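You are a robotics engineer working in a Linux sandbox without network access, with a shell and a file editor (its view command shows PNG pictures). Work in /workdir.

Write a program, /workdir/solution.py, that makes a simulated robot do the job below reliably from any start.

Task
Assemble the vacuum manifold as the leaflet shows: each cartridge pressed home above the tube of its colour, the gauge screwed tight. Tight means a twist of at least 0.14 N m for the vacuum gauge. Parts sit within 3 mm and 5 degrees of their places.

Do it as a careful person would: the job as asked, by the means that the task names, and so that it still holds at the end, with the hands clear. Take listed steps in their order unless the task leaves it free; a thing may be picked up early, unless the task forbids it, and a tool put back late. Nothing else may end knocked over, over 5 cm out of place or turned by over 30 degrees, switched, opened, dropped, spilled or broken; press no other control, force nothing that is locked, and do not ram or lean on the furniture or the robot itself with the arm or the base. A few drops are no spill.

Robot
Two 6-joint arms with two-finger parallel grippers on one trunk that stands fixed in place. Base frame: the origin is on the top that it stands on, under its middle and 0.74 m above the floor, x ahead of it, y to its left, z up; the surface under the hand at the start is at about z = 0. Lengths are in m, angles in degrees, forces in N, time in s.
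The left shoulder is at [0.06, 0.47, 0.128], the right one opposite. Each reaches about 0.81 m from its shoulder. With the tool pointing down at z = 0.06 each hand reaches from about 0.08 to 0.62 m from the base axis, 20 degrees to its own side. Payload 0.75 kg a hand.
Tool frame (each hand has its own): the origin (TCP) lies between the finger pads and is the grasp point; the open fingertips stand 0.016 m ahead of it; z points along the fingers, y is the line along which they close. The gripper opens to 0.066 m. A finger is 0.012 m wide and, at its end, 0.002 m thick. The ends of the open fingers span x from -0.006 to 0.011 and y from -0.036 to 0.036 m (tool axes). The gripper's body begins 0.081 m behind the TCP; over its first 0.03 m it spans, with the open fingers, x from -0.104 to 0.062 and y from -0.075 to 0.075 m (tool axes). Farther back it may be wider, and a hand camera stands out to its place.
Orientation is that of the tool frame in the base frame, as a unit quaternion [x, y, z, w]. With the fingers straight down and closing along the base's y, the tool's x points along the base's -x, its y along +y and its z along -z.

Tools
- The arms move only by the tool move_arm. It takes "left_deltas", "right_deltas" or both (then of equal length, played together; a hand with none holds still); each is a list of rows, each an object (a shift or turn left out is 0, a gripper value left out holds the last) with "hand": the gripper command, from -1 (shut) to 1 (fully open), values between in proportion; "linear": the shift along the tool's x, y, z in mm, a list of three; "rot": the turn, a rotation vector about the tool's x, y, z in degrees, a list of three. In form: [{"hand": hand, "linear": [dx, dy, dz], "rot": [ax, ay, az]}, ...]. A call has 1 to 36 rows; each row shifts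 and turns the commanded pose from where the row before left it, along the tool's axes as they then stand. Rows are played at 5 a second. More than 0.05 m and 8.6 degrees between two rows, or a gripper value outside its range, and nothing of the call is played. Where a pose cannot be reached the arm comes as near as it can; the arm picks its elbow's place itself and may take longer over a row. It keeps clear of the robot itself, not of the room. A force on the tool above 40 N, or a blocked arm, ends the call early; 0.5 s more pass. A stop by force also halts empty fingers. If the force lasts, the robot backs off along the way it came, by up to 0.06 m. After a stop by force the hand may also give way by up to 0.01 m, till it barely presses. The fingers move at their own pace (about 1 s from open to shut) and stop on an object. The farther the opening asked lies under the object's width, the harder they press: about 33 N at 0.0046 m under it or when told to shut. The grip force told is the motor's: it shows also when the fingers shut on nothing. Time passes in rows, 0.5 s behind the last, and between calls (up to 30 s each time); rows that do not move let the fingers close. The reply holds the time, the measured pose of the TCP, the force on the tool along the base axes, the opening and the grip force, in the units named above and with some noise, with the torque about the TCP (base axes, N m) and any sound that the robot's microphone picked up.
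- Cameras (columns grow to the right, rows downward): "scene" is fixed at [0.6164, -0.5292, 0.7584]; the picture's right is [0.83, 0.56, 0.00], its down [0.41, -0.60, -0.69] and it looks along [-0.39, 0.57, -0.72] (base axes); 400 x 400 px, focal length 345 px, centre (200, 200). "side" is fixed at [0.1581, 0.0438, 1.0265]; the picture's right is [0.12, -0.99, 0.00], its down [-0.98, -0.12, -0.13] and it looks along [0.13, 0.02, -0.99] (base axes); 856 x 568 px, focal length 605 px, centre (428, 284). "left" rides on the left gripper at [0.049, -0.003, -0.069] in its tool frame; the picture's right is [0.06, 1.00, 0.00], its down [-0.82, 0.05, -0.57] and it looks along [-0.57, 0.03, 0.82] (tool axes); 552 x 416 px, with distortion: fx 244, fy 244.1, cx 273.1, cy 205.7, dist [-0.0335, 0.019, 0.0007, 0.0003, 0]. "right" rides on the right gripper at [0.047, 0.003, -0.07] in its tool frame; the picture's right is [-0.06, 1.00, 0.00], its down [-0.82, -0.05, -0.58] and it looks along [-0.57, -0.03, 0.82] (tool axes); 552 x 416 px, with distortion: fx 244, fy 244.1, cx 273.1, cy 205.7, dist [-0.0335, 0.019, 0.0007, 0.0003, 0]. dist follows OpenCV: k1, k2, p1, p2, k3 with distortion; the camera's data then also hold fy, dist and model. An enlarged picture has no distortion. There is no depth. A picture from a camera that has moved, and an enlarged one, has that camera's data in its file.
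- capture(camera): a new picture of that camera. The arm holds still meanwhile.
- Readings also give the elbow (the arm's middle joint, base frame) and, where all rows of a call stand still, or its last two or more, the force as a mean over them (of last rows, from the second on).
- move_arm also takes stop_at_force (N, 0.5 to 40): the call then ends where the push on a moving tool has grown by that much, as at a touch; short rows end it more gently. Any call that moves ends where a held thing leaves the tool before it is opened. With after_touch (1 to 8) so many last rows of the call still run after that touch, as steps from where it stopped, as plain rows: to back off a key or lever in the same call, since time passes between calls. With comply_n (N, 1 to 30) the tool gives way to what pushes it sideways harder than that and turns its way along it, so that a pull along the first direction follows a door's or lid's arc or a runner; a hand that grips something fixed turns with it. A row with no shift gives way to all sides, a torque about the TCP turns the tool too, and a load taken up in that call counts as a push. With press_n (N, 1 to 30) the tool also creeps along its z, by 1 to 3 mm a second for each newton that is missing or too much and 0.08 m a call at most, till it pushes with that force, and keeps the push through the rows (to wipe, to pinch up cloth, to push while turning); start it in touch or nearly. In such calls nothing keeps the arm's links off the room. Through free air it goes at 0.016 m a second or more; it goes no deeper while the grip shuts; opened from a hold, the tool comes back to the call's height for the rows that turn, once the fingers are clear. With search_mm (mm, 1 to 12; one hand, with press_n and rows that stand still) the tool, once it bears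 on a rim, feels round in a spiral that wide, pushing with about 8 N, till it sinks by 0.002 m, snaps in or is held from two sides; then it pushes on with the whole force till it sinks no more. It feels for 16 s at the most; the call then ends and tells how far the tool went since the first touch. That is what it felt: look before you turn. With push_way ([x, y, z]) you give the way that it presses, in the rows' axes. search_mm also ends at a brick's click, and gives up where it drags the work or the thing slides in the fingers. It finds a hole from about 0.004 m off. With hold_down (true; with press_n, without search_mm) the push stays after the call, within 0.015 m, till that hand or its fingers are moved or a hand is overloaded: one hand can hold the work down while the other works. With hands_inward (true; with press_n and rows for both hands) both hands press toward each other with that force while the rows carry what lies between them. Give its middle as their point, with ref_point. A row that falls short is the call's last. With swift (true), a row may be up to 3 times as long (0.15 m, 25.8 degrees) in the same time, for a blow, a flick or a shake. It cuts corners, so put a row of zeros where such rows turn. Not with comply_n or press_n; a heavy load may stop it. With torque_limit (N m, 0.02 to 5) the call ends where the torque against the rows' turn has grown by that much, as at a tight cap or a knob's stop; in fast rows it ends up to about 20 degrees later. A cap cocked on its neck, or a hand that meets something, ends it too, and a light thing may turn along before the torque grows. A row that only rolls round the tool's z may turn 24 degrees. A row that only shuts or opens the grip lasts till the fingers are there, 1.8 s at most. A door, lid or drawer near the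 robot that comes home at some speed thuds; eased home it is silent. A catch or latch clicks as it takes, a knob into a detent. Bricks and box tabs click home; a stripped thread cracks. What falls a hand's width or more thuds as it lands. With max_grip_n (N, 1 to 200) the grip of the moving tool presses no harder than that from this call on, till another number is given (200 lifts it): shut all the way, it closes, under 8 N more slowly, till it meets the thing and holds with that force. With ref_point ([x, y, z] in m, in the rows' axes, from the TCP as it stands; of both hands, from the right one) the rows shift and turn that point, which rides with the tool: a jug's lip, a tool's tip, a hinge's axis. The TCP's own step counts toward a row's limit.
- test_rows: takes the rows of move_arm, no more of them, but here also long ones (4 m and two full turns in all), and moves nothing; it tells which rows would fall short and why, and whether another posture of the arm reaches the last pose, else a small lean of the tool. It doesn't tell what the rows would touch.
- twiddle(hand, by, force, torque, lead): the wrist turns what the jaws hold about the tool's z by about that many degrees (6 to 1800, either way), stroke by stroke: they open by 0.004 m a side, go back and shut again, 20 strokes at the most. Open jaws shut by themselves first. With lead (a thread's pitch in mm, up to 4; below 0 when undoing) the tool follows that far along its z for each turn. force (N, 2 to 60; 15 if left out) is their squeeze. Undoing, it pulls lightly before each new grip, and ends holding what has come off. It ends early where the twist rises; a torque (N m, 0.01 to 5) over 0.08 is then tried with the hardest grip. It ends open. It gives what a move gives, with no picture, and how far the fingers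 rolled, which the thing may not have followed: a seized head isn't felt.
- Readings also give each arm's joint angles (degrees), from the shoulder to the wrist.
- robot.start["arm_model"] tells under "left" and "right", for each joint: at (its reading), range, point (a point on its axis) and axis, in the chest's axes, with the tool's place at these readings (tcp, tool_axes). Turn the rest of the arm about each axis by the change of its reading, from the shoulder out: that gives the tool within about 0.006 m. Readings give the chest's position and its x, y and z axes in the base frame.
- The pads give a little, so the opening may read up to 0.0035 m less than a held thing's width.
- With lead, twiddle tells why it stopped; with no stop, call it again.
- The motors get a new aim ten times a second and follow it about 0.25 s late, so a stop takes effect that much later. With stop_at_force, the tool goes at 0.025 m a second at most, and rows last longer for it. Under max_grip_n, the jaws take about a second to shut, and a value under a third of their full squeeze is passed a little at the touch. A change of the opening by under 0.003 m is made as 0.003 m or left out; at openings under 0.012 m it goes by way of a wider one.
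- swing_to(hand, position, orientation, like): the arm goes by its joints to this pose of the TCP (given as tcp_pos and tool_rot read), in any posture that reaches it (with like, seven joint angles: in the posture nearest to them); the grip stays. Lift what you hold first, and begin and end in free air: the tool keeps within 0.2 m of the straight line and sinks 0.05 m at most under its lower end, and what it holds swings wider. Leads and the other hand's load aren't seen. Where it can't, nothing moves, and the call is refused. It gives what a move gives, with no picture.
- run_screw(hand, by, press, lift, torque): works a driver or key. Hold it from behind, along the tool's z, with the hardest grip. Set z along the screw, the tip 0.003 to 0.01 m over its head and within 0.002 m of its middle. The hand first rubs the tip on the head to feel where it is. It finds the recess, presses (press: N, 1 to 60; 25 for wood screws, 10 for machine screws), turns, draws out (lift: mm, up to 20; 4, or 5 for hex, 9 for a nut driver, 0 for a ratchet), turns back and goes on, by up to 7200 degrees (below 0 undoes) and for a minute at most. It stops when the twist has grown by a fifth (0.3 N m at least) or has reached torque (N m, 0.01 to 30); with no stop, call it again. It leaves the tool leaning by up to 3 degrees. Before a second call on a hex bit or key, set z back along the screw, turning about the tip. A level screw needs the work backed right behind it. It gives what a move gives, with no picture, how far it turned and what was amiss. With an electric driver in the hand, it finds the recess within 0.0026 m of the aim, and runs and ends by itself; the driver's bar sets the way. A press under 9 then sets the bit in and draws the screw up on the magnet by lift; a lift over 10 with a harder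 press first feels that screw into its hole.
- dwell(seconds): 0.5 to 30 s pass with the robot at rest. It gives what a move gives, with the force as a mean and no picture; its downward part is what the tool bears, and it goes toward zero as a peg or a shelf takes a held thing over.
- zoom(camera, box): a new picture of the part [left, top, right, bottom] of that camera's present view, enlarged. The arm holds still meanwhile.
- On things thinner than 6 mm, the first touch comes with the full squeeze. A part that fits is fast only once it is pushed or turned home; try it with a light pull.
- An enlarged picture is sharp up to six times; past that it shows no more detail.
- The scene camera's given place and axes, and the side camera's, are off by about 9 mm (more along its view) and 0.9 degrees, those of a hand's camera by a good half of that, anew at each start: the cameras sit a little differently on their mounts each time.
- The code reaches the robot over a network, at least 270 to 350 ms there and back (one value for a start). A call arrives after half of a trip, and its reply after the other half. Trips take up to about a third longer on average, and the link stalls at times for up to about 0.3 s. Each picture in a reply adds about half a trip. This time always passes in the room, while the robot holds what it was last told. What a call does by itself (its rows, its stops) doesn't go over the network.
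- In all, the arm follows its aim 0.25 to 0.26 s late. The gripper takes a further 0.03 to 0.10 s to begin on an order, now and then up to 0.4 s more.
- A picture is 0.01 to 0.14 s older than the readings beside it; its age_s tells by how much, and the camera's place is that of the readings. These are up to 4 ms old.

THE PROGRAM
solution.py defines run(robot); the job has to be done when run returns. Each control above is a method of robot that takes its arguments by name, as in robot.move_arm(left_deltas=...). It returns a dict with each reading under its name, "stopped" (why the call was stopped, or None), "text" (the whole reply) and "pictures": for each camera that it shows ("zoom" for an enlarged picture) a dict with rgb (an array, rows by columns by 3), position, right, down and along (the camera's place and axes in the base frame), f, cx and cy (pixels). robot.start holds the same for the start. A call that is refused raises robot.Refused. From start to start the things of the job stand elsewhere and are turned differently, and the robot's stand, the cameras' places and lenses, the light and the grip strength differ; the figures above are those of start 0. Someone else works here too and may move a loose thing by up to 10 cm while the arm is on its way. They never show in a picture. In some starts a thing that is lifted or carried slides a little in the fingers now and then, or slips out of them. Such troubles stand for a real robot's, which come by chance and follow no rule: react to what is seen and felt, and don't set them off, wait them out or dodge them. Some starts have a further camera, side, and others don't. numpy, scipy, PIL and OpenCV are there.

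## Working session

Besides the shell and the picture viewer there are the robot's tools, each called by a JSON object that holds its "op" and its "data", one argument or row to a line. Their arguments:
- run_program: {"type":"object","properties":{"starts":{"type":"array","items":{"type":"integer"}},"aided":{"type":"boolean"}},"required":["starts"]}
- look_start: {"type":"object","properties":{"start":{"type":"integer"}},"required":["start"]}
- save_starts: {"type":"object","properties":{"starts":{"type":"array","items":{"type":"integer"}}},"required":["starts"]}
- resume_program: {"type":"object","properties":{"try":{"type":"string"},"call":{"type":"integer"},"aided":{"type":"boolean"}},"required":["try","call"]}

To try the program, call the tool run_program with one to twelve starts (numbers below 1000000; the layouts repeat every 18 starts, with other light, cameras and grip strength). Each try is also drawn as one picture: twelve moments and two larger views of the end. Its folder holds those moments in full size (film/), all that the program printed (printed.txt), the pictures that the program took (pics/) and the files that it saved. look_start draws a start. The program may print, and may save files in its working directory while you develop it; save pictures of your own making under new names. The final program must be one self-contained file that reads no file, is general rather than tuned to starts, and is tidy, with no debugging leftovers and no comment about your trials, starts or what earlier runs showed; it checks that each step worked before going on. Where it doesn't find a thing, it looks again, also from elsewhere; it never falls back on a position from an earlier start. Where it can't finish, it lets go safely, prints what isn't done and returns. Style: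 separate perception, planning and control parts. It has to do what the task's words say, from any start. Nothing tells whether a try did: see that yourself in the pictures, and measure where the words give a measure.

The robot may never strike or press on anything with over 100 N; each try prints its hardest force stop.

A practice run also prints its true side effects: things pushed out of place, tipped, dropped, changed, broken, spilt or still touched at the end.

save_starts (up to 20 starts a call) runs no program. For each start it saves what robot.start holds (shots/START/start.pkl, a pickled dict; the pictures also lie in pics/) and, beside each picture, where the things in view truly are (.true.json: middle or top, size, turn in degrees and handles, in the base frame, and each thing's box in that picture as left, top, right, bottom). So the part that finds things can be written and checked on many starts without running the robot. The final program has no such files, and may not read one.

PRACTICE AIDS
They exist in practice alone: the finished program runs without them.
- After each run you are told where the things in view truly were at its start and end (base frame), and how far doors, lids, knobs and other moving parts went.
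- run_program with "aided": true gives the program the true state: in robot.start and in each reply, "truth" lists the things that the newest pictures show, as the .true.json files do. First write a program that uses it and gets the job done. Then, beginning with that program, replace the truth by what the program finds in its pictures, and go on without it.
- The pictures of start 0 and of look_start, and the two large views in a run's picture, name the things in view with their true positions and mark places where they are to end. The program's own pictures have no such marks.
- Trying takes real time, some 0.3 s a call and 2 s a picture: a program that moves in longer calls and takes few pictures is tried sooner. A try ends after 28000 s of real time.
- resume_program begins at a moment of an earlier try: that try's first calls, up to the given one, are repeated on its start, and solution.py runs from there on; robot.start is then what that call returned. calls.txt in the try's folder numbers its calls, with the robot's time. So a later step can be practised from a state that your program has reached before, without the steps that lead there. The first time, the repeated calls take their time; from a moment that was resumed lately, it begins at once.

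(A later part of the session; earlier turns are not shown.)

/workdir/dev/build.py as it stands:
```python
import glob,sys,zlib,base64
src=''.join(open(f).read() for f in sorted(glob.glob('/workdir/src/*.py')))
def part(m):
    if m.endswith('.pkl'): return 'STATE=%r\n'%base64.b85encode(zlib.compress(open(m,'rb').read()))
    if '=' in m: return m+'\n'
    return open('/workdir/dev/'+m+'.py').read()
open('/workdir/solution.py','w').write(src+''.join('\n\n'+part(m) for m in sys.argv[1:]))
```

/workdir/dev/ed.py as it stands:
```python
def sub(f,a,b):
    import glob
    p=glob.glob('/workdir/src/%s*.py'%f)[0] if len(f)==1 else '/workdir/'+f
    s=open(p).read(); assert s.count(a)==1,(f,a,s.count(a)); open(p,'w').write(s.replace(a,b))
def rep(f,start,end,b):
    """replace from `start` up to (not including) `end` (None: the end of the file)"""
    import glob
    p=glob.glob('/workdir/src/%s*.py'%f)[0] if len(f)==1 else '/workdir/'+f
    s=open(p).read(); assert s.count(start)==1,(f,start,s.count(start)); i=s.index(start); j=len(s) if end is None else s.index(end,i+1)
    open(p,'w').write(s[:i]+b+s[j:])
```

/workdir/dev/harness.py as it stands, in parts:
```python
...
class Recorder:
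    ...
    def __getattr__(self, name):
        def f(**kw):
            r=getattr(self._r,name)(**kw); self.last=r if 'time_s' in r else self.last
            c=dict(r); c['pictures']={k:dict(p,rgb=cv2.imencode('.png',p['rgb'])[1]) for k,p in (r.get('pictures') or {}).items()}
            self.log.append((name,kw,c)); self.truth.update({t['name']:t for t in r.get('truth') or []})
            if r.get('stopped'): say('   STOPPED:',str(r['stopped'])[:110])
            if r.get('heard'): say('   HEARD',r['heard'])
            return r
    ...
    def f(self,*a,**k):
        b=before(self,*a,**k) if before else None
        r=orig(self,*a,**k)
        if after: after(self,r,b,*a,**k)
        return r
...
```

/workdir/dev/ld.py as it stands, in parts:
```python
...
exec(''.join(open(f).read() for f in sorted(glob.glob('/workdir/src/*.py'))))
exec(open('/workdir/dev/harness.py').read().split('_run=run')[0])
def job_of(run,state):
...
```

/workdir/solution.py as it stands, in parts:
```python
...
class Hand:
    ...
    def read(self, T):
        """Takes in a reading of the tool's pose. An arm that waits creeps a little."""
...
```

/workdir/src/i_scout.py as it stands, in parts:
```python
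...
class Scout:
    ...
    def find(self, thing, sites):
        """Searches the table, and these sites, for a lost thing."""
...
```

{"op": "run_program", "data": {
  "starts": [132,133,134,135,136,137,138,139,140,141,142,143]
}}

```text
start 132: the program ran to its end; ended at 739 s after 379 calls; force stops 0; side effects: none; picture: runs/049_start132/film.png
truly, at the start (base frame, m): manifold tank middle [0.319, -0.054, 0.053], turned 135.0 degrees; collection rack middle [0.371, 0.304, 0.042], turned 42.0 degrees; manifold lid middle [0.182, 0.116, 0.016], turned -180.0 degrees; red collection tube middle [0.295, -0.291, 0.042], turned -91.0 degrees; yellow collection tube middle [0.294, -0.341, 0.042], turned -91.0 degrees; blue collection tube middle [0.297, -0.241, 0.042], turned -91.0 degrees; vacuum gauge middle [0.323, -0.396, 0.04], turned -91.0 degrees; red cartridge middle [0.218, -0.346, 0.009], turned 109.0 degrees; yellow cartridge middle [0.161, -0.332, 0.009], turned 106.0 degrees; blue cartridge middle [0.086, -0.15, 0.009], turned -36.0 degrees; cartridge stand middle [0.325, -0.321, 0.016], turned -91.0 degrees
truly, at the end (base frame, m): manifold tank middle [0.319, -0.054, 0.053], turned 135.0 degrees; collection rack middle [0.327, -0.059, 0.056], turned 135.0 degrees; manifold lid middle [0.326, -0.061, 0.116], turned 135.0 degrees; red collection tube middle [0.375, -0.108, 0.057], turned -86.0 degrees; yellow collection tube middle [0.351, -0.083, 0.057], turned -75.0 degrees; blue collection tube middle [0.327, -0.059, 0.057], turned -94.0 degrees; vacuum gauge middle [0.277, -0.012, 0.14], turned -44.0 degrees; red cartridge middle [0.374, -0.109, 0.157], turned -50.0 degrees; yellow cartridge middle [0.35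, -0.085, 0.157], turned -144.0 degrees; blue cartridge middle [0.326, -0.061, 0.157], turned -163.0 degrees; cartridge stand middle [0.323, -0.322, 0.016], turned -91.0 degrees; top plate middle [0.225, 0.815, 0.014], turned -84.0 degrees
The manifold is assembled.

start 133: the program ran to its end; ended at 854 s after 434 calls; force stops 0; side effects: none; picture: runs/049_start133/film.png
truly, at the start (base frame, m): manifold tank middle [0.281, 0.079, 0.053], turned 1.0 degrees; collection rack middle [0.381, 0.356, 0.042], turned -76.0 degrees; manifold lid middle [0.102, 0.291, 0.016], turned -145.0 degrees; red collection tube middle [0.187, -0.213, 0.042], turned -88.0 degrees; yellow collection tube middle [0.188, -0.263, 0.042], turned -88.0 degrees; blue collection tube middle [0.185, -0.163, 0.042], turned -88.0 degrees; vacuum gauge middle [0.22, -0.317, 0.04], turned -88.0 degrees; red cartridge middle [0.347, -0.121, 0.009], turned 149.0 degrees; yellow cartridge middle [0.125, -0.028, 0.009], turned 68.0 degrees; blue cartridge middle [0.419, -0.184, 0.009], turned -86.0 degrees; cartridge stand middle [0.217, -0.242, 0.016], turned -88.0 degrees; leaflet middle [0.607, 0.03, 0.133], turned -84.0 degrees
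truly, at the end (base frame, m): manifold tank middle [0.281, 0.079, 0.053], turned 1.0 degrees; collection rack middle [0.268, 0.079, 0.056], turned 1.0 degrees; manifold lid middle [0.27, 0.078, 0.116], turned 1.0 degrees; red collection tube middle [0.2, 0.077, 0.057], turned -58.0 degrees; yellow collection tube middle [0.234, 0.078, 0.057], turned -59.0 degrees; blue collection tube middle [0.268, 0.078, 0.057], turned -72.0 degrees; vacuum gauge middle [0.34, 0.08, 0.14], turned -48.0 degrees; red cartridge middle [0.202, 0.076, 0.157], turned -19.0 degrees; yellow cartridge middle [0.236, 0.077, 0.157], turned -49.0 degrees; blue cartridge middle [0.27, 0.078, 0.157], turned -63.0 degrees; cartridge stand middle [0.217, -0.242, 0.016], turned -88.0 degrees; glassware stand middle [0.165, -0.83, 0.017], turned -90.0 degrees
The manifold is assembled.

start 134: the program ran to its end; ended at 809 s after 412 calls; force stops 0; side effects: none; picture: runs/049_start134/film.png
truly, at the start (base frame, m): manifold tank middle [0.328, 0.063, 0.053], turned 94.0 degrees; collection rack middle [0.448, 0.372, 0.042], turned -101.0 degrees; manifold lid middle [0.076, 0.207, 0.016], turned -120.0 degrees; red collection tube middle [0.223, -0.18, 0.042], turned -94.0 degrees; yellow collection tube middle [0.22, -0.23, 0.042], turned -94.0 degrees; blue collection tube middle [0.226, -0.13, 0.042], turned -94.0 degrees; vacuum gauge middle [0.246, -0.287, 0.04], turned -94.0 degrees; red cartridge middle [0.444, 0.075, 0.009], turned 96.0 degrees; yellow cartridge middle [0.449, -0.258, 0.009], turned -170.0 degrees; blue cartridge middle [0.384, -0.156, 0.009], turned -50.0 degrees; cartridge stand middle [0.251, -0.212, 0.016], turned -94.0 degrees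; leaflet middle [0.602, 0.009, 0.133], turned -90.0 degrees
truly, at the end (base frame, m): manifold tank middle [0.328, 0.063, 0.053], turned 93.0 degrees; collection rack middle [0.33, 0.054, 0.056], turned 94.0 degrees; manifold lid middle [0.328, 0.052, 0.116], turned 94.0 degrees; red collection tube middle [0.334, -0.014, 0.057], turned -146.0 degrees; yellow collection tube middle [0.332, 0.021, 0.057], turned -147.0 degrees; blue collection tube middle [0.329, 0.054, 0.057], turned -16.0 degrees; vacuum gauge middle [0.324, 0.122, 0.14], turned 84.0 degrees; red cartridge middle [0.332, -0.016, 0.157], turned -119.0 degrees; yellow cartridge middle [0.33, 0.018, 0.157], turned 163.0 degrees; blue cartridge middle [0.328, 0.052, 0.157], turned 172.0 degrees; glassware stand middle [0.165, -0.83, 0.017], turned -90.0 degrees; cartridge stand middle [0.25, -0.213, 0.016], turned -94.0 degrees
The manifold is assembled.

start 135: the program ran to its end; ended at 729 s after 370 calls; force stops 0; side effects: none; picture: runs/049_start135/film.png
truly, at the start (base frame, m): manifold tank middle [0.299, 0.038, 0.053], turned 0.0 degrees; collection rack middle [0.443, 0.198, 0.042], turned -92.0 degrees; manifold lid middle [0.173, 0.249, 0.016], turned -78.0 degrees; red collection tube middle [0.23, -0.237, 0.042], turned -101.0 degrees; yellow collection tube middle [0.221, -0.286, 0.042], turned -101.0 degrees; blue collection tube middle [0.24, -0.188, 0.042], turned -101.0 degrees; vacuum gauge middle [0.239, -0.346, 0.04], turned -101.0 degrees; red cartridge middle [0.227, -0.087, 0.009], turned -94.0 degrees; yellow cartridge middle [0.356, -0.073, 0.009], turned 129.0 degrees; blue cartridge middle [0.383, -0.164, 0.009], turned 5.0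 degrees; cartridge stand middle [0.254, -0.273, 0.016], turned -101.0 degrees; leaflet middle [0.605, -0.01, 0.133], turned -90.0 degrees
truly, at the end (base frame, m): manifold tank middle [0.299, 0.038, 0.053], turned 0.0 degrees; collection rack middle [0.289, 0.04, 0.056], turned 0.0 degrees; manifold lid middle [0.289, 0.039, 0.116], turned 0.0 degrees; red collection tube middle [0.221, 0.04, 0.057], turned -71.0 degrees; yellow collection tube middle [0.255, 0.039, 0.057], turned -60.0 degrees; blue collection tube middle [0.289, 0.04, 0.057], turned -81.0 degrees; vacuum gauge middle [0.359, 0.039, 0.14], turned -87.0 degrees; red cartridge middle [0.221, 0.039, 0.157], turned -60.0 degrees; yellow cartridge middle [0.255, 0.039, 0.157], turned -30.0 degrees; blue cartridge middle [0.289, 0.039, 0.157], turned -41.0 degrees; cartridge stand middle [0.252, -0.273, 0.016], turned -101.0 degrees; top plate middle [0.275, 0.865, 0.014], turned -84.0 degrees
The manifold is assembled.

start 136: the program ran to its end; ended at 713 s after 364 calls; force stops 0; side effects: none; picture: runs/049_start136/film.png
truly, at the start (base frame, m): manifold tank middle [0.252, -0.09, 0.053], turned 21.0 degrees; collection rack middle [0.299, 0.115, 0.042], turned 35.0 degrees; manifold lid middle [0.115, 0.126, 0.016], turned 80.0 degrees; red collection tube middle [0.215, -0.275, 0.042], turned -90.0 degrees; yellow collection tube middle [0.215, -0.325, 0.042], turned -90.0 degrees; blue collection tube middle [0.215, -0.225, 0.042], turned -90.0 degrees; vacuum gauge middle [0.245, -0.38, 0.04], turned -90.0 degrees; red cartridge middle [0.082, -0.228, 0.009], turned -165.0 degrees; yellow cartridge middle [0.381, -0.379, 0.009], turned -69.0 degrees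; blue cartridge middle [0.363, -0.261, 0.009], turned 49.0 degrees; cartridge stand middle [0.245, -0.305, 0.016], turned -90.0 degrees
truly, at the end (base frame, m): manifold tank middle [0.251, -0.089, 0.053], turned 21.0 degrees; collection rack middle [0.242, -0.092, 0.056], turned 21.0 degrees; manifold lid middle [0.241, -0.094, 0.116], turned 21.0 degrees; red collection tube middle [0.179, -0.115, 0.057], turned -29.0 degrees; yellow collection tube middle [0.21, -0.104, 0.057], turned -19.0 degrees; blue collection tube middle [0.242, -0.091, 0.057], turned -39.0 degrees; vacuum gauge middle [0.306, -0.069, 0.14], turned -57.0 degrees; red cartridge middle [0.177, -0.118, 0.157], turned 161.0 degrees; yellow cartridge middle [0.209, -0.106, 0.157], turned -29.0 degrees; blue cartridge middle [0.24, -0.094, 0.157], turned -39.0 degrees; cartridge stand middle [0.245, -0.305, 0.016], turned -90.0 degrees; top plate middle [0.225, 0.815, 0.014], turned -84.0 degrees
The manifold is assembled.

start 137: the program ran to its end; ended at 771 s after 389 calls; force stops 0; side effects: none; picture: runs/049_start137/film.png
truly, at the start (base frame, m): manifold tank middle [0.293, -0.083, 0.053], turned -23.0 degrees; collection rack middle [0.404, 0.167, 0.042], turned -79.0 degrees; manifold lid middle [0.228, 0.077, 0.016], turned -12.0 degrees; red collection tube middle [0.305, -0.269, 0.042], turned -93.0 degrees; yellow collection tube middle [0.303, -0.319, 0.042], turned -93.0 degrees; blue collection tube middle [0.308, -0.219, 0.042], turned -93.0 degrees; vacuum gauge middle [0.331, -0.375, 0.04], turned -93.0 degrees; red cartridge middle [0.26, -0.51, 0.009], turned -75.0 degrees; yellow cartridge middle [0.113, -0.156, 0.009], turned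 111.0 degrees; blue cartridge middle [0.217, -0.331, 0.009], turned -39.0 degrees; cartridge stand middle [0.334, -0.3, 0.016], turned -93.0 degrees; leaflet middle [0.582, -0.143, 0.133], turned -86.0 degrees
truly, at the end (base frame, m): manifold tank middle [0.293, -0.083, 0.053], turned -23.0 degrees; collection rack middle [0.283, -0.077, 0.056], turned -23.0 degrees; manifold lid middle [0.283, -0.078, 0.116], turned -23.0 degrees; red collection tube middle [0.221, -0.051, 0.057], turned -64.0 degrees; yellow collection tube middle [0.252, -0.065, 0.057], turned -54.0 degrees; blue collection tube middle [0.282, -0.078, 0.057], turned -72.0 degrees; vacuum gauge middle [0.348, -0.105, 0.14], turned -61.0 degrees; red cartridge middle [0.221, -0.051, 0.157], turned -162.0 degrees; yellow cartridge middle [0.252, -0.064, 0.157], turned -53.0 degrees; blue cartridge middle [0.283, -0.077, 0.157], turned -50.0 degrees; cartridge stand middle [0.332, -0.301, 0.016], turned -93.0 degrees
The manifold is assembled.

start 138: the program ran to its end; ended at 790 s after 403 calls; force stops 0; side effects: none; picture: runs/049_start138/film.png
truly, at the start (base frame, m): manifold tank middle [0.326, -0.07, 0.053], turned -78.0 degrees; collection rack middle [0.466, 0.041, 0.042], turned 102.0 degrees; manifold lid middle [0.241, 0.242, 0.016], turned 158.0 degrees; red collection tube middle [0.393, -0.332, 0.042], turned -77.0 degrees; yellow collection tube middle [0.404, -0.381, 0.042], turned -77.0 degrees; blue collection tube middle [0.381, -0.283, 0.042], turned -77.0 degrees; vacuum gauge middle [0.446, -0.428, 0.04], turned -77.0 degrees; red cartridge middle [0.49, -0.116, 0.008], turned -115.0 degrees; yellow cartridge middle [0.176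, -0.09, 0.009], turned 145.0 degrees; blue cartridge middle [0.209, -0.202, 0.009], turned -122.0 degrees; cartridge stand middle [0.429, -0.355, 0.016], turned -77.0 degrees; leaflet middle [0.654, -0.022, 0.133], turned -89.0 degrees
truly, at the end (base frame, m): manifold tank middle [0.326, -0.07, 0.053], turned -78.0 degrees; collection rack middle [0.324, -0.06, 0.056], turned -79.0 degrees; manifold lid middle [0.323, -0.06, 0.116], turned -79.0 degrees; red collection tube middle [0.311, 0.005, 0.057], turned -89.0 degrees; yellow collection tube middle [0.318, -0.028, 0.057], turned -78.0 degrees; blue collection tube middle [0.324, -0.061, 0.057], turned -98.0 degrees; vacuum gauge middle [0.337, -0.128, 0.14], turned -29.0 degrees; red cartridge middle [0.31, 0.007, 0.157], turned 173.0 degrees; yellow cartridge middle [0.317, -0.026, 0.157], turned -29.0 degrees; blue cartridge middle [0.323, -0.06, 0.157], turned -179.0 degrees; cartridge stand middle [0.427, -0.355, 0.016], turned -77.0 degrees; top plate middle [0.325, 0.765, 0.014], turned -84.0 degrees; green chloride ball middle [0.315, 0.862, 0.034], turned -90.0 degrees; purple sodium ball middle [0.375, 0.862, 0.034], turned -90.0 degrees
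The manifold is assembled.

start 139: the program ran to its end; ended at 1763 s after 898 calls; force stops 1, the hardest at 40 N; side effects: none; picture: runs/049_start139/film.png
truly, at the start (base frame, m): manifold tank middle [0.198, -0.003, 0.053], turned -165.0 degrees; collection rack middle [0.424, 0.349, 0.042], turned -44.0 degrees; manifold lid middle [0.103, 0.231, 0.016], turned -96.0 degrees; red collection tube middle [0.26, -0.19, 0.042], turned -94.0 degrees; yellow collection tube middle [0.256, -0.24, 0.042], turned -94.0 degrees; blue collection tube middle [0.263, -0.14, 0.042], turned -94.0 degrees; vacuum gauge middle [0.283, -0.296, 0.04], turned -94.0 degrees; red cartridge middle [0.397, -0.158, 0.009], turned -51.0 degrees; yellow cartridge middle [0.248, 0.166, 0.009], turned -97.0 degrees; blue cartridge middle [0.137, -0.157, 0.009], turned -20.0 degrees; cartridge stand middle [0.288, -0.222, 0.016], turned -94.0 degrees; leaflet middle [0.558, 0.016, 0.133], turned -88.0 degrees
truly, at the end (base frame, m): manifold tank middle [0.198, -0.003, 0.053], turned -165.0 degrees; collection rack middle [0.21, -0.001, 0.056], turned -165.0 degrees; manifold lid middle [0.179, -0.093, 0.016], turned -169.0 degrees; red collection tube middle [0.276, 0.018, 0.057], turned -44.0 degrees; yellow collection tube middle [0.242, 0.008, 0.057], turned -30.0 degrees; blue collection tube middle [0.209, 0.0, 0.057], turned -47.0 degrees; vacuum gauge middle [0.111, -0.107, 0.04], turned -49.0 degrees; red cartridge middle [0.246, -0.08, 0.06], turned -16.0 degrees; yellow cartridge middle [0.235, -0.008, 0.079], turned 53.0 degrees; blue cartridge middle [0.116, -0.172, 0.009], turned -119.0 degrees; cartridge stand middle [0.286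, -0.225, 0.016], turned -94.0 degrees; glassware stand middle [0.165, -0.83, 0.017], turned -90.0 degrees
Stopped: no hand can bring the yellow cartridge to its place. Not done: yellow cartridge, blue cartridge.

start 140: the program ran to its end; ended at 1016 s after 470 calls; force stops 0; side effects: none; picture: runs/049_start140/film.png
truly, at the start (base frame, m): manifold tank middle [0.354, -0.006, 0.053], turned 13.0 degrees; collection rack middle [0.417, 0.225, 0.042], turned 71.0 degrees; manifold lid middle [0.047, 0.261, 0.016], turned 118.0 degrees; red collection tube middle [0.181, -0.218, 0.042], turned -76.0 degrees; yellow collection tube middle [0.193, -0.266, 0.042], turned -76.0 degrees; blue collection tube middle [0.169, -0.169, 0.042], turned -76.0 degrees; vacuum gauge middle [0.235, -0.313, 0.04], turned -76.0 degrees; red cartridge middle [0.349, -0.139, 0.009], turned -80.0 degrees; yellow cartridge middle [0.308, 0.196, 0.009], turned -18.0 degrees; blue cartridge middle [0.365, -0.307, 0.009], turned -95.0 degrees; cartridge stand middle [0.217, -0.24, 0.016], turned -76.0 degrees; leaflet middle [0.615, 0.065, 0.133], turned -94.0 degrees
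truly, at the end (base frame, m): manifold tank middle [0.354, -0.005, 0.053], turned 13.0 degrees; collection rack middle [0.344, -0.006, 0.056], turned 13.0 degrees; manifold lid middle [0.343, -0.008, 0.116], turned 13.0 degrees; red collection tube middle [0.278, -0.021, 0.057], turned -37.0 degrees; yellow collection tube middle [0.311, -0.013, 0.057], turned -17.0 degrees; blue collection tube middle [0.344, -0.007, 0.057], turned -47.0 degrees; vacuum gauge middle [0.411, 0.008, 0.14], turned -65.0 degrees; red cartridge middle [0.277, -0.023, 0.157], turned -48.0 degrees; yellow cartridge middle [0.31, -0.015, 0.157], turned 31.0 degrees; blue cartridge middle [0.343, -0.008, 0.157], turned -47.0 degrees; cartridge stand middle [0.217, -0.24, 0.016], turned -76.0 degrees; glassware stand middle [0.165, -0.83, 0.017], turned -90.0 degrees
The manifold is assembled.

start 141: the program ran to its end; ended at 811 s after 399 calls; force stops 0; side effects: none; picture: runs/049_start141/film.png
truly, at the start (base frame, m): manifold tank middle [0.376, 0.143, 0.053], turned -124.0 degrees; collection rack middle [0.299, 0.437, 0.042], turned -54.0 degrees; manifold lid middle [0.152, 0.218, 0.016], turned -109.0 degrees; red collection tube middle [0.225, -0.203, 0.042], turned -97.0 degrees; yellow collection tube middle [0.219, -0.253, 0.042], turned -97.0 degrees; blue collection tube middle [0.232, -0.154, 0.042], turned -97.0 degrees; vacuum gauge middle [0.242, -0.311, 0.04], turned -97.0 degrees; red cartridge middle [0.314, -0.081, 0.009], turned -21.0 degrees; yellow cartridge middle [0.215, -0.093, 0.009], turned -120.0 degrees; blue cartridge middle [0.275, -0.025, 0.008], turned -83.0 degrees; cartridge stand middle [0.251, -0.237, 0.016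], turned -97.0 degrees; leaflet middle [0.628, 0.014, 0.133], turned -92.0 degrees
truly, at the end (base frame, m): manifold tank middle [0.376, 0.143, 0.053], turned -124.0 degrees; collection rack middle [0.383, 0.15, 0.056], turned -124.0 degrees; manifold lid middle [0.383, 0.152, 0.116], turned -124.0 degrees; red collection tube middle [0.421, 0.206, 0.057], turned -139.0 degrees; yellow collection tube middle [0.403, 0.179, 0.057], turned 41.0 degrees; blue collection tube middle [0.384, 0.15, 0.057], turned -51.0 degrees; vacuum gauge middle [0.344, 0.094, 0.14], turned -104.0 degrees; red cartridge middle [0.421, 0.208, 0.157], turned 154.0 degrees; yellow cartridge middle [0.402, 0.18, 0.157], turned 47.0 degrees; blue cartridge middle [0.382, 0.152, 0.157], turned -175.0 degrees; cartridge stand middle [0.252, -0.237, 0.016], turned -98.0 degrees; glassware stand middle [0.165, -0.83, 0.017], turned -90.0 degrees
The manifold is assembled.

start 142: the program ran to its end; ended at 814 s after 417 calls; force stops 2, the hardest at 50 N; side effects: none; picture: runs/049_start142/film.png
truly, at the start (base frame, m): manifold tank middle [0.207, -0.017, 0.053], turned -154.0 degrees; collection rack middle [0.348, 0.168, 0.042], turned 7.0 degrees; manifold lid middle [0.177, 0.219, 0.016], turned 75.0 degrees; red collection tube middle [0.245, -0.309, 0.042], turned -83.0 degrees; yellow collection tube middle [0.251, -0.359, 0.042], turned -83.0 degrees; blue collection tube middle [0.238, -0.26, 0.042], turned -83.0 degrees; vacuum gauge middle [0.287, -0.41, 0.04], turned -83.0 degrees; red cartridge middle [0.302, -0.144, 0.009], turned -99.0 degrees; yellow cartridge middle [0.177, -0.158, 0.009], turned 24.0 degrees; blue cartridge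 middle [0.392, -0.076, 0.009], turned 161.0 degrees; cartridge stand middle [0.278, -0.335, 0.016], turned -83.0 degrees
truly, at the end (base frame, m): manifold tank middle [0.207, -0.017, 0.053], turned -154.0 degrees; collection rack middle [0.217, -0.011, 0.056], turned -154.0 degrees; manifold lid middle [0.216, -0.014, 0.116], turned -154.0 degrees; red collection tube middle [0.279, 0.019, 0.057], turned -14.0 degrees; yellow collection tube middle [0.248, 0.005, 0.057], turned 6.0 degrees; blue collection tube middle [0.217, -0.01, 0.057], turned -17.0 degrees; vacuum gauge middle [0.153, -0.044, 0.14], turned -25.0 degrees; red cartridge middle [0.278, 0.016, 0.157], turned -180.0 degrees; yellow cartridge middle [0.247, 0.001, 0.157], turned -95.0 degrees; blue cartridge middle [0.216, -0.015, 0.158], turned -174.0 degrees; cartridge stand middle [0.276, -0.336, 0.016], turned -83.0 degrees
The manifold is assembled.

start 143: the program ran to its end; ended at 793 s after 385 calls; force stops 0; side effects: none; picture: runs/049_start143/film.png
truly, at the start (base frame, m): manifold tank middle [0.284, 0.045, 0.053], turned -88.0 degrees; collection rack middle [0.154, 0.231, 0.042], turned 6.0 degrees; manifold lid middle [0.144, 0.061, 0.016], turned 89.0 degrees; red collection tube middle [0.267, -0.211, 0.042], turned -89.0 degrees; yellow collection tube middle [0.268, -0.261, 0.042], turned -89.0 degrees; blue collection tube middle [0.266, -0.161, 0.042], turned -89.0 degrees; vacuum gauge middle [0.298, -0.316, 0.04], turned -89.0 degrees; red cartridge middle [0.148, -0.15, 0.009], turned -130.0 degrees; yellow cartridge middle [0.429, 0.054, 0.009], turned -2.0 degrees; blue cartridge middle [0.416, 0.169, 0.009], turned 69.0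 degrees; cartridge stand middle [0.297, -0.241, 0.016], turned -89.0 degrees; leaflet middle [0.587, 0.184, 0.133], turned -88.0 degrees
truly, at the end (base frame, m): manifold tank middle [0.284, 0.045, 0.053], turned -88.0 degrees; collection rack middle [0.285, 0.057, 0.056], turned -88.0 degrees; manifold lid middle [0.284, 0.056, 0.116], turned -89.0 degrees; red collection tube middle [0.284, 0.125, 0.057], turned 134.0 degrees; yellow collection tube middle [0.283, 0.092, 0.057], turned 140.0 degrees; blue collection tube middle [0.285, 0.058, 0.057], turned -46.0 degrees; vacuum gauge middle [0.286, -0.014, 0.14], turned -71.0 degrees; red cartridge middle [0.282, 0.124, 0.157], turned -79.0 degrees; yellow cartridge middle [0.283, 0.09, 0.157], turned -69.0 degrees; blue cartridge middle [0.284, 0.056, 0.157], turned -170.0 degrees; cartridge stand middle [0.297, -0.241, 0.016], turned -89.0 degrees; glassware stand middle [0.165, -0.83, 0.017], turned -90.0 degrees
The manifold is assembled.
```

View /workdir/runs/049_start139/film.png

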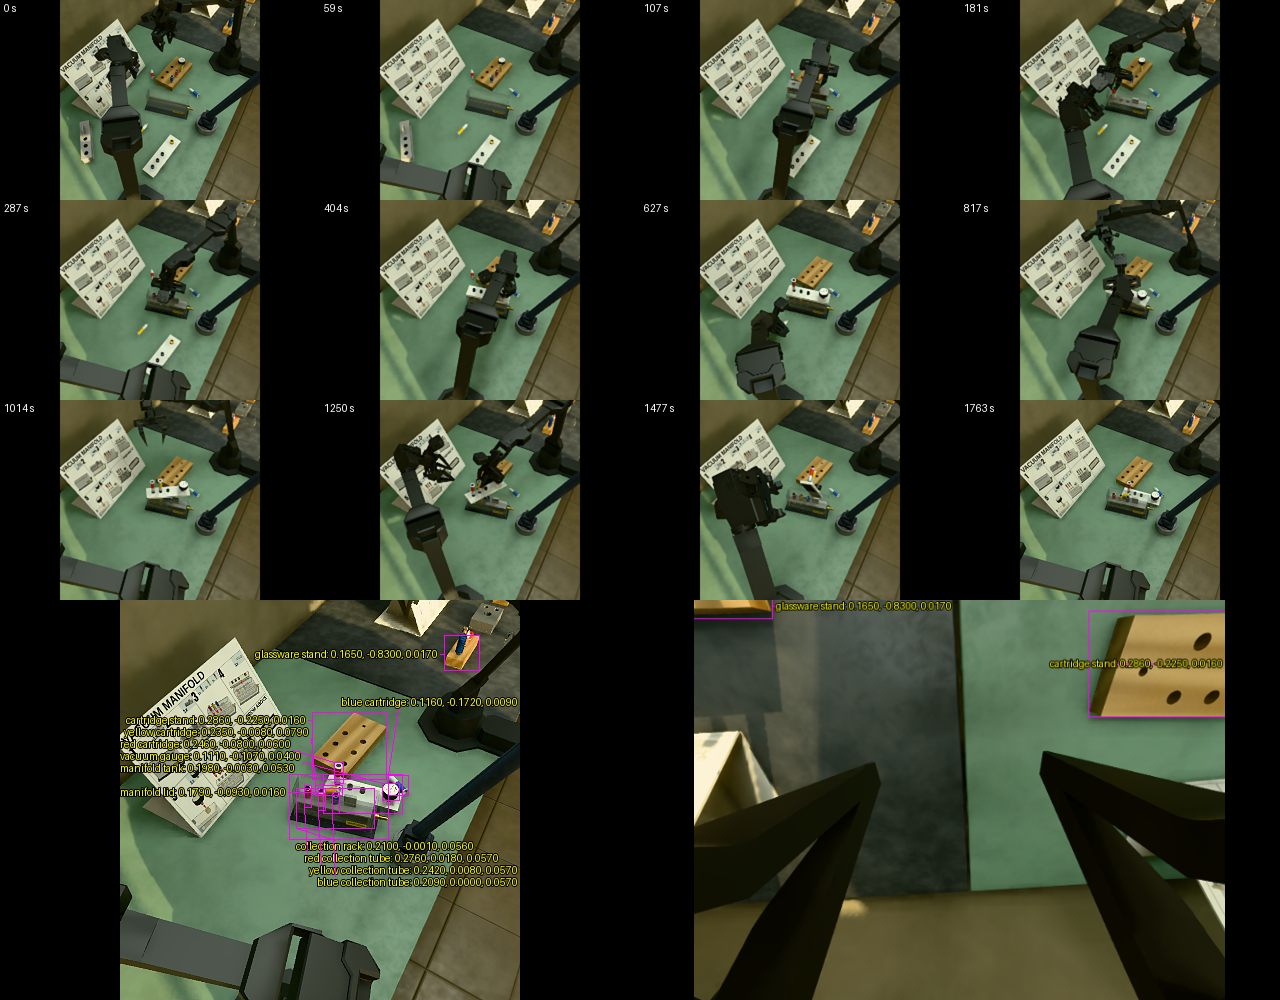

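```bash
cd /workdir; ls runs/049_start139 runs/049_start139/film; ls runs/049_start139/pics | wc -l; ls runs/049_start139/pics | head -5; head -c 600 runs/049_start139/calls.txt; grep -n -i "stop\|thud\|snap\|click\|heard" runs/049_start139/calls.txt runs/049_start142/calls.txt | cut -c1-220 | head -30
```

```text
runs/049_start139:
calls.txt
film
film.png
pics
printed.txt
solution.py

runs/049_start139/film:
00_0s.png
01_59s.png
02_107s.png
03_181s.png
04_287s.png
05_404s.png
06_627s.png
07_817s.png
08_1014s.png
09_1250s.png
10_1477s.png
11_1763s.png
734
000_left.json
000_left.png
000_right.json
000_right.png
000_scene.json
1 0.3 s test_rows
2 4.1 s move_arm
3 4.5 s test_rows
4 8.7 s move_arm
5 9.0 s capture
6 9.6 s test_rows
7 12.1 s move_arm
8 12.4 s capture
9 13.0 s test_rows
10 17.8 s move_arm
11 18.1 s capture
12 18.7 s test_rows
13 23.4 s move_arm
14 23.7 s capture
15 24.2 s test_rows
16 29.2 s move_arm
17 29.6 s capture
18 30.1 s test_rows
19 38.2 s move_arm
20 39.6 s move_arm
21 39.9 s test_rows
22 44.5 s move_arm
23 44.9 s capture
24 45.5 s test_rows
25 47.9 s move_arm
26 48.2 s capture
27 48.8 s test_rows
28 53.6 s move_arm
29 54.0 s capture
30 54.6 s test_rows
31 59.2 s move_arm
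32 59.6 s capture
33 60
```

```bash
cd /workdir; d=runs/049_start139; awk '$2>600 && $2<1030' $d/calls.txt | awk '{printf "%s:%s:%s ",$1,int($2),substr($4,1,1)}' | fold -w 200; echo; ls $d/pics | grep png | sed -n 125,215p | tr '\n' ' '; cat $d/pics/$(ls $d/pics | grep json | sed -n 150p) | tr -d ' \n' | cut -c1-500
```

```text
308:602:m 309:603:m 310:605:m 311:606:z 312:607:z 313:608:t 314:613:m 315:613:t 316:616:m 317:616:c 318:619:m 319:619:z 320:622:m 321:623:m 322:625:m 323:626:z 324:626:t 325:634:m 326:634:z 327:634:c 
328:637:m 329:637:z 330:638:t 331:642:m 332:642:c 333:643:z 334:644:z 335:646:m 336:648:m 337:650:m 338:650:z 339:652:z 340:654:m 341:654:z 342:655:z 343:657:m 344:658:z 345:658:z 346:661:m 347:662:z 
348:662:z 349:665:m 350:668:m 351:668:t 352:675:m 353:676:t 354:681:m 355:682:c 356:692:z 357:694:t 358:698:m 359:698:z 360:699:t 361:702:m 362:703:c 363:705:m 364:705:z 365:708:m 366:710:m 367:711:m 
368:713:m 369:714:z 370:714:t 371:717:m 372:717:z 373:718:c 374:719:t 375:724:m 376:724:c 377:726:m 378:728:m 379:728:z 380:729:z 381:732:m 382:733:m 383:735:m 384:737:m 385:738:z 386:738:z 387:741:m 
388:741:z 389:742:z 390:744:m 391:745:z 392:745:z 393:748:m 394:748:z 395:749:z 396:751:m 397:752:z 398:753:z 399:756:m 400:756:z 401:757:z 402:759:m 403:760:z 404:760:z 405:763:m 406:764:m 407:767:m 
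408:767:z 409:768:z 410:769:t 411:774:m 412:774:t 413:778:m 414:778:c 415:781:m 416:781:z 417:783:m 418:786:m 419:787:m 420:789:m 421:789:z 422:790:t 423:793:m 424:793:z 425:794:c 426:795:t 427:799:m 
428:799:c 429:800:t 430:804:m 431:804:c 432:807:m 433:808:z 434:808:z 435:811:m 436:813:m 437:815:m 438:816:m 439:817:z 440:818:z 441:821:m 442:821:z 443:822:z 444:826:m 445:826:z 446:827:z 447:830:m 
448:830:z 449:831:z 450:833:m 451:834:z 452:835:z 453:838:m 454:838:z 455:839:z 456:841:m 457:841:z 458:842:z 459:845:m 460:846:m 461:848:m 462:849:z 463:849:z 464:851:t 465:855:m 466:856:t 467:859:m 
468:860:c 469:862:m 470:863:z 471:865:m 472:867:m 473:869:m 474:869:z 475:870:t 476:872:m 477:872:z 478:873:c 479:874:t 480:878:m 481:878:c 482:879:t 483:883:m 484:883:c 485:884:t 486:888:m 487:888:c 
488:892:m 489:892:z 490:893:z 491:895:m 492:897:m 493:899:m 494:899:z 495:900:z 496:902:m 497:903:z 498:903:z 499:906:m 500:906:z 501:907:z 502:909:m 503:909:z 504:910:z 505:913:m 506:913:z 507:914:z 
508:917:m 509:917:z 510:918:z 511:920:m 512:921:z 513:921:z 514:924:m 515:925:m 516:928:m 517:928:z 518:929:z 519:930:t 520:935:m 521:935:t 522:939:m 523:939:c 524:942:m 525:942:z 526:945:m 527:946:m 
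528:948:m 529:949:z 530:950:t 531:954:m 532:955:z 533:955:c 534:956:t 535:961:m 536:962:c 537:963:t 538:968:m 539:968:c 540:971:m 541:971:z 542:972:z 543:975:m 544:977:m 545:977:z 546:978:z 547:981:m 
548:981:z 549:982:z 550:985:m 551:985:z 552:986:z 553:989:m 554:989:z 555:990:z 556:991:m 557:992:t 558:996:m 559:997:t 560:1002:m 561:1002:c 562:1013:z 563:1014:t 564:1019:m 565:1019:t 566:1023:m 567
:1024:z 568:1025:t 569:1029:m 
410_zoom.png 415_zoom.png 418_zoom.png 419_right.png 422_left.png 425_zoom.png 426_zoom.png 432_zoom.png 433_zoom.png 435_zoom.png 436_zoom.png 438_zoom.png 439_zoom.png 441_zoom.png 442_zoom.png 444_zoom.png 445_zoom.png 447_zoom.png 448_zoom.png 450_zoom.png 451_zoom.png 455_zoom.png 456_zoom.png 462_left.png 464_zoom.png 469_zoom.png 472_zoom.png 473_left.png 476_right.png 479_right.png 481_zoom.png 482_zoom.png 488_zoom.png 489_zoom.png 491_zoom.png 492_zoom.png 494_zoom.png 495_zoom.png 497_zoom.png 498_zoom.png 500_zoom.png 501_zoom.png 503_zoom.png 504_zoom.png 506_zoom.png 507_zoom.png 511_zoom.png 512_zoom.png 518_right.png 520_zoom.png 524_zoom.png 527_zoom.png 528_right.png 531_left.png 534_left.png 537_left.png 539_zoom.png 540_zoom.png 544_zoom.png 545_zoom.png 547_zoom.png 548_zoom.png 551_zoom.png 552_zoom.png 554_zoom.png 555_zoom.png 557_zoom.png 558_zoom.png 560_zoom.png 561_zoom.png 563_zoom.png 564_zoom.png 568_zoom.png 569_zoom.png 574_left.png 576_zoom.png 580_zoom.png 584_zoom.png 585_left.png 588_right.png 591_right.png 593_zoom.png 594_zoom.png 597_zoom.png 598_zoom.png 600_zoom.png 601_zoom.png 603_zoom.png 604_zoom.png 606_zoom.png 607_zoom.png {"position":[0.1973,0.0795,0.2197],"right":[0.7975,0.6015,0.046],"down":[0.1224,-0.236,0.964],"along":[0.5907,-0.7633,-0.2618],"f":357.7,"cx":296.3,"cy":270.0,"age_s":0.101}
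```

```bash
cd /workdir; cat > dev/mm.py <<'E'
import sys,glob,cv2,numpy as np
d=glob.glob('/workdir/runs/%s*'%sys.argv[1])[0]; cols=int(sys.argv[2]); w=int(sys.argv[3])
calls=[l.split() for l in open(d+'/calls.txt')]; calls=[c for c in calls if len(c)>3 and c[3] in('capture','zoom')]
pics=[p for p in sorted(glob.glob(d+'/pics/*.png'),key=lambda p:int(p.split('/')[-1].split('_')[0])) if not p.split('/')[-1].startswith('000')]
assert len(pics)==len(calls),(len(pics),len(calls))
M={int(c[0]):p for c,p in zip(calls,pics)}
ims=[]
for n in map(int,sys.argv[4:]):
    im=cv2.resize(cv2.imread(M[n]),(w,w*3//4),interpolation=cv2.INTER_AREA); cv2.putText(im,str(n),(4,18),0,0.6,(0,255,255),2); ims.append(im)
while len(ims)%cols: ims.append(0*ims[0])
cv2.imwrite('/workdir/pics/t.png',np.vstack([np.hstack(ims[i:i+cols]) for i in range(0,len(ims),cols)]))
E
python3 dev/mm.py 049_start139 4 330 333 334 338 339 344 345 347 348 355 359 379 380 385 386 403 404 408 409 439 440 457 458 462 463
```

```text
(no output)
```

View /workdir/pics/t.png

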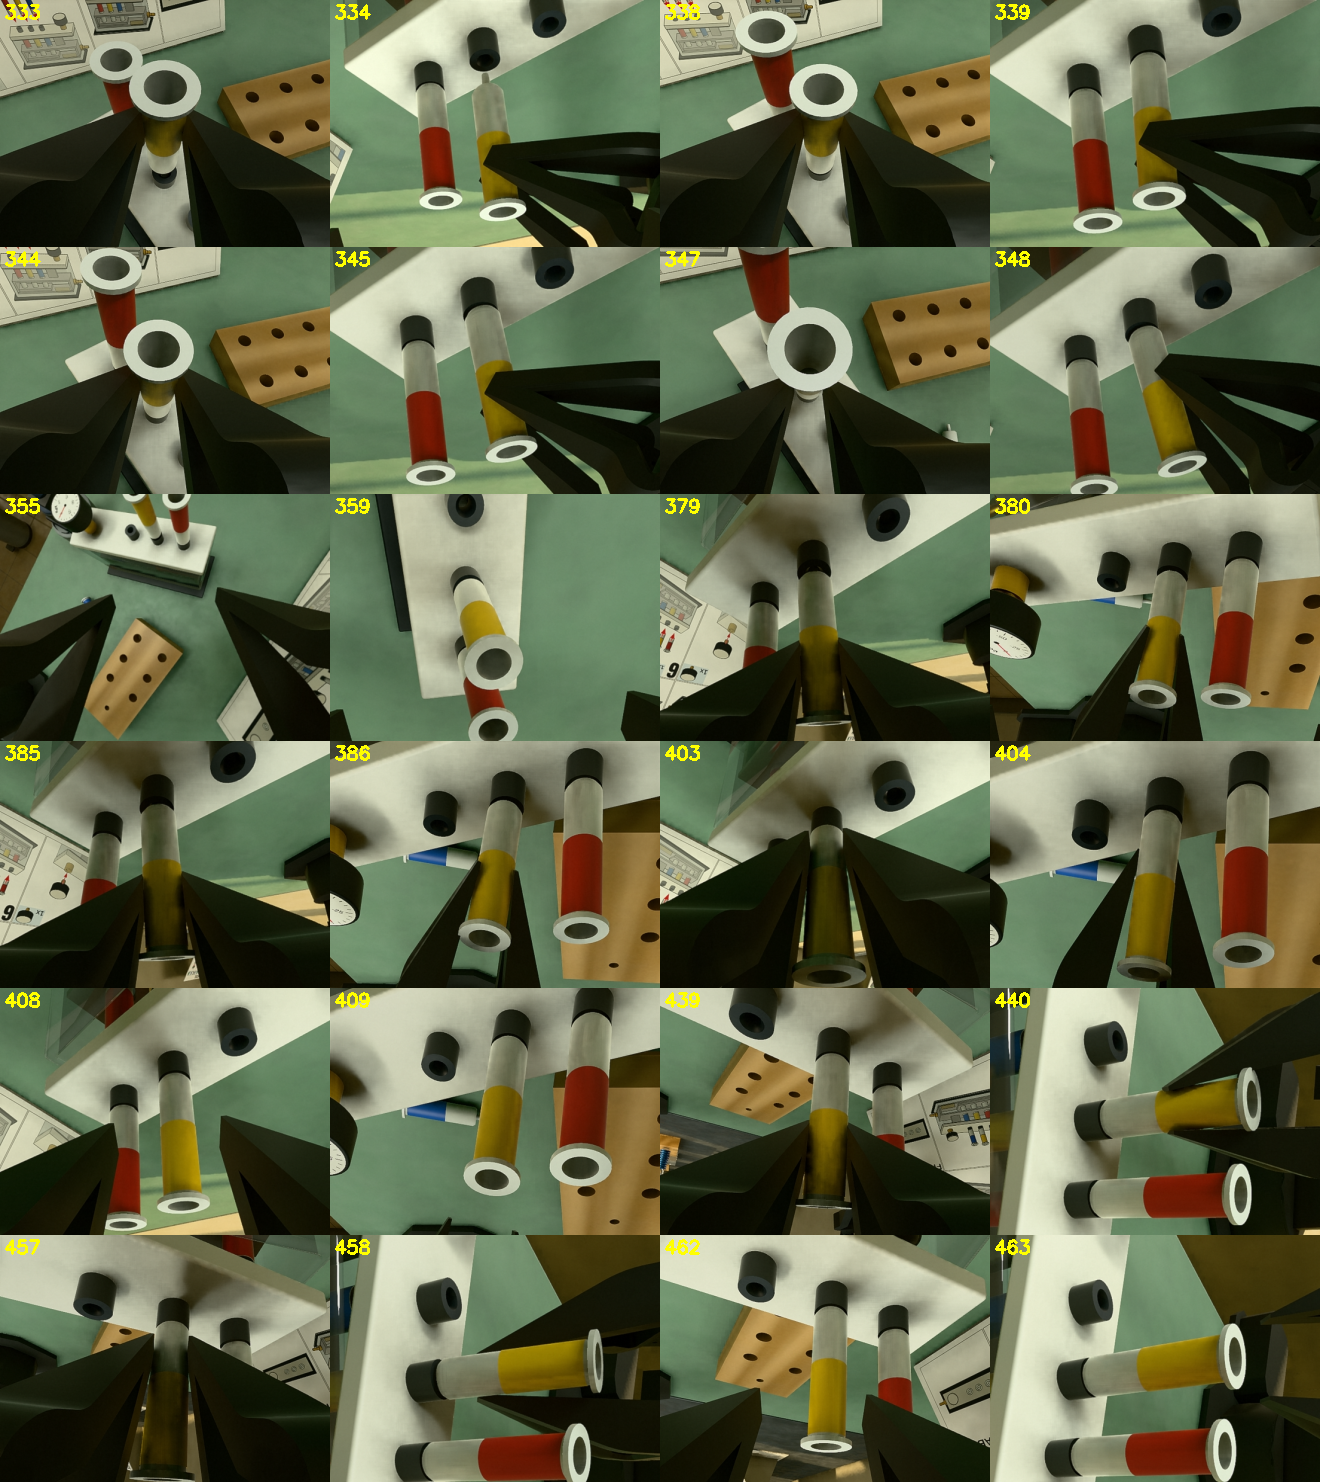

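```bash
cd /workdir; cp solution.py dev/solution_049.txt; cat > /tmp/e.py <<'E'
exec(open('/workdir/dev/ed.py').read())
sub('dev/harness.py','''        def f(**kw):
            r=getattr''','''        def f(**kw):
            if len(self.log)>globals().get('LIMIT',700): raise RuntimeError('call limit')
            r=getattr''')
E
python3 /tmp/e.py; python3 dev/build.py harness LIMIT=470
```

```text
(no output)
```

{"op": "run_program", "data": {
  "starts": [139,142]
}}

```text
start 139: the program ran to its end; ended at 770 s after 391 calls; force stops 0; side effects: none; picture: runs/050_start139/film.png
truly, at the start (base frame, m): manifold tank middle [0.198, -0.003, 0.053], turned -165.0 degrees; collection rack middle [0.424, 0.349, 0.042], turned -44.0 degrees; manifold lid middle [0.103, 0.231, 0.016], turned -96.0 degrees; red collection tube middle [0.26, -0.19, 0.042], turned -94.0 degrees; yellow collection tube middle [0.256, -0.24, 0.042], turned -94.0 degrees; blue collection tube middle [0.263, -0.14, 0.042], turned -94.0 degrees; vacuum gauge middle [0.283, -0.296, 0.04], turned -94.0 degrees; red cartridge middle [0.397, -0.158, 0.009], turned -51.0 degrees; yellow cartridge middle [0.248, 0.166, 0.009], turned -97.0 degrees; blue cartridge middle [0.137, -0.157, 0.009], turned -20.0 degrees; cartridge stand middle [0.288, -0.222, 0.016], turned -94.0 degrees; leaflet middle [0.558, 0.016, 0.133], turned -88.0 degrees
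truly, at the end (base frame, m): manifold tank middle [0.198, -0.003, 0.053], turned -165.0 degrees; collection rack middle [0.209, 0.001, 0.056], turned -165.0 degrees; manifold lid middle [0.208, -0.001, 0.116], turned -165.0 degrees; red collection tube middle [0.276, 0.02, 0.057], turned -55.0 degrees; yellow collection tube middle [0.242, 0.009, 0.057], turned -33.0 degrees; blue collection tube middle [0.209, 0.0, 0.057], turned -45.0 degrees; vacuum gauge middle [0.141, -0.02, 0.14], turned -45.0 degrees; red cartridge middle [0.274, 0.017, 0.157], turned -25.0 degrees; yellow cartridge middle [0.241, 0.008, 0.157], turned 160.0 degrees; blue cartridge middle [0.208, -0.001, 0.157], turned -134.0 degrees; cartridge stand middle [0.285, -0.225, 0.016], turned -93.0 degrees; glassware stand middle [0.165, -0.83, 0.017], turned -90.0 degrees
The manifold is assembled.

start 142: the program ran to its end; ended at 776 s after 368 calls; force stops 0; side effects: none; picture: runs/050_start142/film.png
truly, at the start (base frame, m): manifold tank middle [0.207, -0.017, 0.053], turned -154.0 degrees; collection rack middle [0.348, 0.168, 0.042], turned 7.0 degrees; manifold lid middle [0.177, 0.219, 0.016], turned 75.0 degrees; red collection tube middle [0.245, -0.309, 0.042], turned -83.0 degrees; yellow collection tube middle [0.251, -0.359, 0.042], turned -83.0 degrees; blue collection tube middle [0.238, -0.26, 0.042], turned -83.0 degrees; vacuum gauge middle [0.287, -0.41, 0.04], turned -83.0 degrees; red cartridge middle [0.302, -0.144, 0.009], turned -99.0 degrees; yellow cartridge middle [0.177, -0.158, 0.009], turned 24.0 degrees; blue cartridge middle [0.392, -0.076, 0.009], turned 161.0 degrees; cartridge stand middle [0.278, -0.335, 0.016],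 turned -83.0 degrees
truly, at the end (base frame, m): manifold tank middle [0.205, -0.015, 0.053], turned -156.0 degrees; collection rack middle [0.215, -0.009, 0.056], turned -156.0 degrees; manifold lid middle [0.215, -0.009, 0.116], turned -156.0 degrees; red collection tube middle [0.277, 0.018, 0.057], turned 1.0 degrees; yellow collection tube middle [0.246, 0.005, 0.057], turned 5.0 degrees; blue collection tube middle [0.215, -0.009, 0.057], turned -16.0 degrees; vacuum gauge middle [0.151, -0.038, 0.14], turned -24.0 degrees; red cartridge middle [0.278, 0.018, 0.157], turned -20.0 degrees; yellow cartridge middle [0.247, 0.005, 0.157], turned -76.0 degrees; blue cartridge middle [0.215, -0.009, 0.157], turned -163.0 degrees; cartridge stand middle [0.276, -0.336, 0.016], turned -83.0 degrees
The manifold is assembled.
```

```bash
cd /workdir; awk '/TAKE .* red cart/{p=1} p' runs/050_start139/notes.txt | grep -v " see tank\| see lid\| see rack\|tube\| see gauge" | grep "TAKE\|PUT\|foot\|HEARD\|IN \|grip\|PLACED\|slide [0-9]:" | cut -c1-110 | head -70; python3 - <<'E'
import glob,re,collections
C=collections.Counter()
for f in sorted(glob.glob('/workdir/runs/04[3458]_*/notes.txt')):
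    t=open(f).read()
    for m in re.finditer(r'PUT (\w+) cartridge on lid(.*?)(PLACED|TROUBLE)',t,re.S):
        b=m.group(2); i=b.rfind('  IN '); 
        C[(len(re.findall('slide',b[i:b.find('HEARD',i)])) if 'HEARD' in b[i:] else 'early' if 'HEARD' in b else 'none',m.group(3))]+=1
print(C)
E
```

```text
270 TAKE right red cartridge t=548 lean 75 open 29 cost 0.2
279   grip 0 -> 14.0 32.8
282 PUT red cartridge on lid t=570 h 0 open 29 cost 0.3
287   slide 9: off [ 0.2 -0.4  0.5] 0.4° F [-6.9 -5.8  0.5]
288   foot [ 0.3 -0.7 17.1] tilt [-0.6  0.2] doubt 0.51 
293   foot [ 1.4 -1.  18. ] tilt [-0.5  0.2] doubt 0.27 
294   slide 4: off [ 0.4  0.  -0.6] 0.1° F [-8.4 -7.   0.1]
296    HEARD snap
296   slide 7: off [-0.4  0.5  0.4] 1.5° F [-3.3 -1.7 11.9]
298   foot [0.5 0.3 0.5] tilt [-1.4 -0.5] doubt 0.34 
298   IN 0.5 + 0.0
299   slide 1: off [-0.2  0.   0.6] 0.6° F [0.9 0.9 1.4]
300   grip 29 -> 29.0 0.0
303   foot [0.3 0.3 0.5] tilt [-0.8 -0. ] doubt 0.35 
303 PLACED red cartridge [0.3 0.3 0.5] tilt [-0.8 -0. ] 
303 TAKE left yellow cartridge t=602 lean 60 open 38 cost 0.1
311   slide 3: off [-0.9  0.1 -0.7] 0.1° F [-3.7  4.7  2.7]
313   grip 0 -> 14.0 32.7
315 PUT yellow cartridge on lid t=625 h 0 open 29 cost 0.3
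321   foot [ 0.9  0.1 17. ] tilt [-0.3 -0.2] doubt 0.40 
326   foot [ 0.5  0.8 16.5] tilt [-0.6 -0.3] doubt 0.22 
328    HEARD snap
328   slide 7: off [1.5 0.6 0.8] 1.6° F [ 1.  -2.4 10.2]
330   foot [-0.1  0.2  1. ] tilt [ 1.8 -0.1] doubt 0.29 
330   IN 1.0 + 0.0
331   slide 2: off [0.3 0.3 0. ] 0.3° F [ 0.5 -0.8  2.7]
332   grip 29 -> 30.1 0.0
335   foot [0.  0.2 0.9] tilt [ 0. -0.] doubt 0.25 
335 PLACED yellow cartridge [0.  0.2 0.9] tilt [ 0. -0.] 
335 TAKE right blue cartridge t=656 lean 40 open 38 cost 0.3
352   slide 4: off [-0.4  1.   0.5] 0.4° F [-1.   1.8  3.9]
354   grip 0 -> 14.0 33.3
357 PUT blue cartridge on lid t=702 h 0 open 29 cost 0.1
364   foot [-1.6 -0.9 16.9] tilt [-0.1  0.1] doubt 0.46 
369   foot [-2.  -1.1 15.8] tilt [-0.1  0. ] doubt 0.30 
370   slide 3: off [-1.1  0.9 -0.4] 0.3° F [-0.7 -2.7  1.1]
371   slide 1: off [ 0.5 -1.  -0.9] 0.5° F [-0.4 -3.9 -2.4]
372   slide 1: off [ 0.1  0.2 -0.2] 0.3° F [-1.5 -1.5 -4.2]
374   slide 8: off [1.5 1.4 5.2] 0.8° F [0.8 3.  9.5]
376   foot [3.8 5.1 4.9] tilt [-1.6 -2.8] doubt 0.62 
376   IN 4.9 + 0.0
377    HEARD snap
377   slide 6: off [ 0.6 -0.3 -0.1] 1.2° F [ 0.7 -1.5  6.2]
379   foot [0.1 0.4 1.1] tilt [ 0.  -1.7] doubt 0.95 
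380   slide 1: off [-0.1 -0.1 -0. ] 0.2° F [ -1.2 -10.2  -2. ]
381   grip 29 -> 29.9 0.0
384   foot [ 0.  -0.   0.7] tilt [0.  0.2] doubt 0.26 
384 PLACED blue cartridge [ 0.  -0.   0.7] tilt [0.  0.2] 
Counter({('early', 'PLACED'): 129, (0, 'PLACED'): 9, ('none', 'TROUBLE'): 4, (1, 'PLACED'): 3})
```

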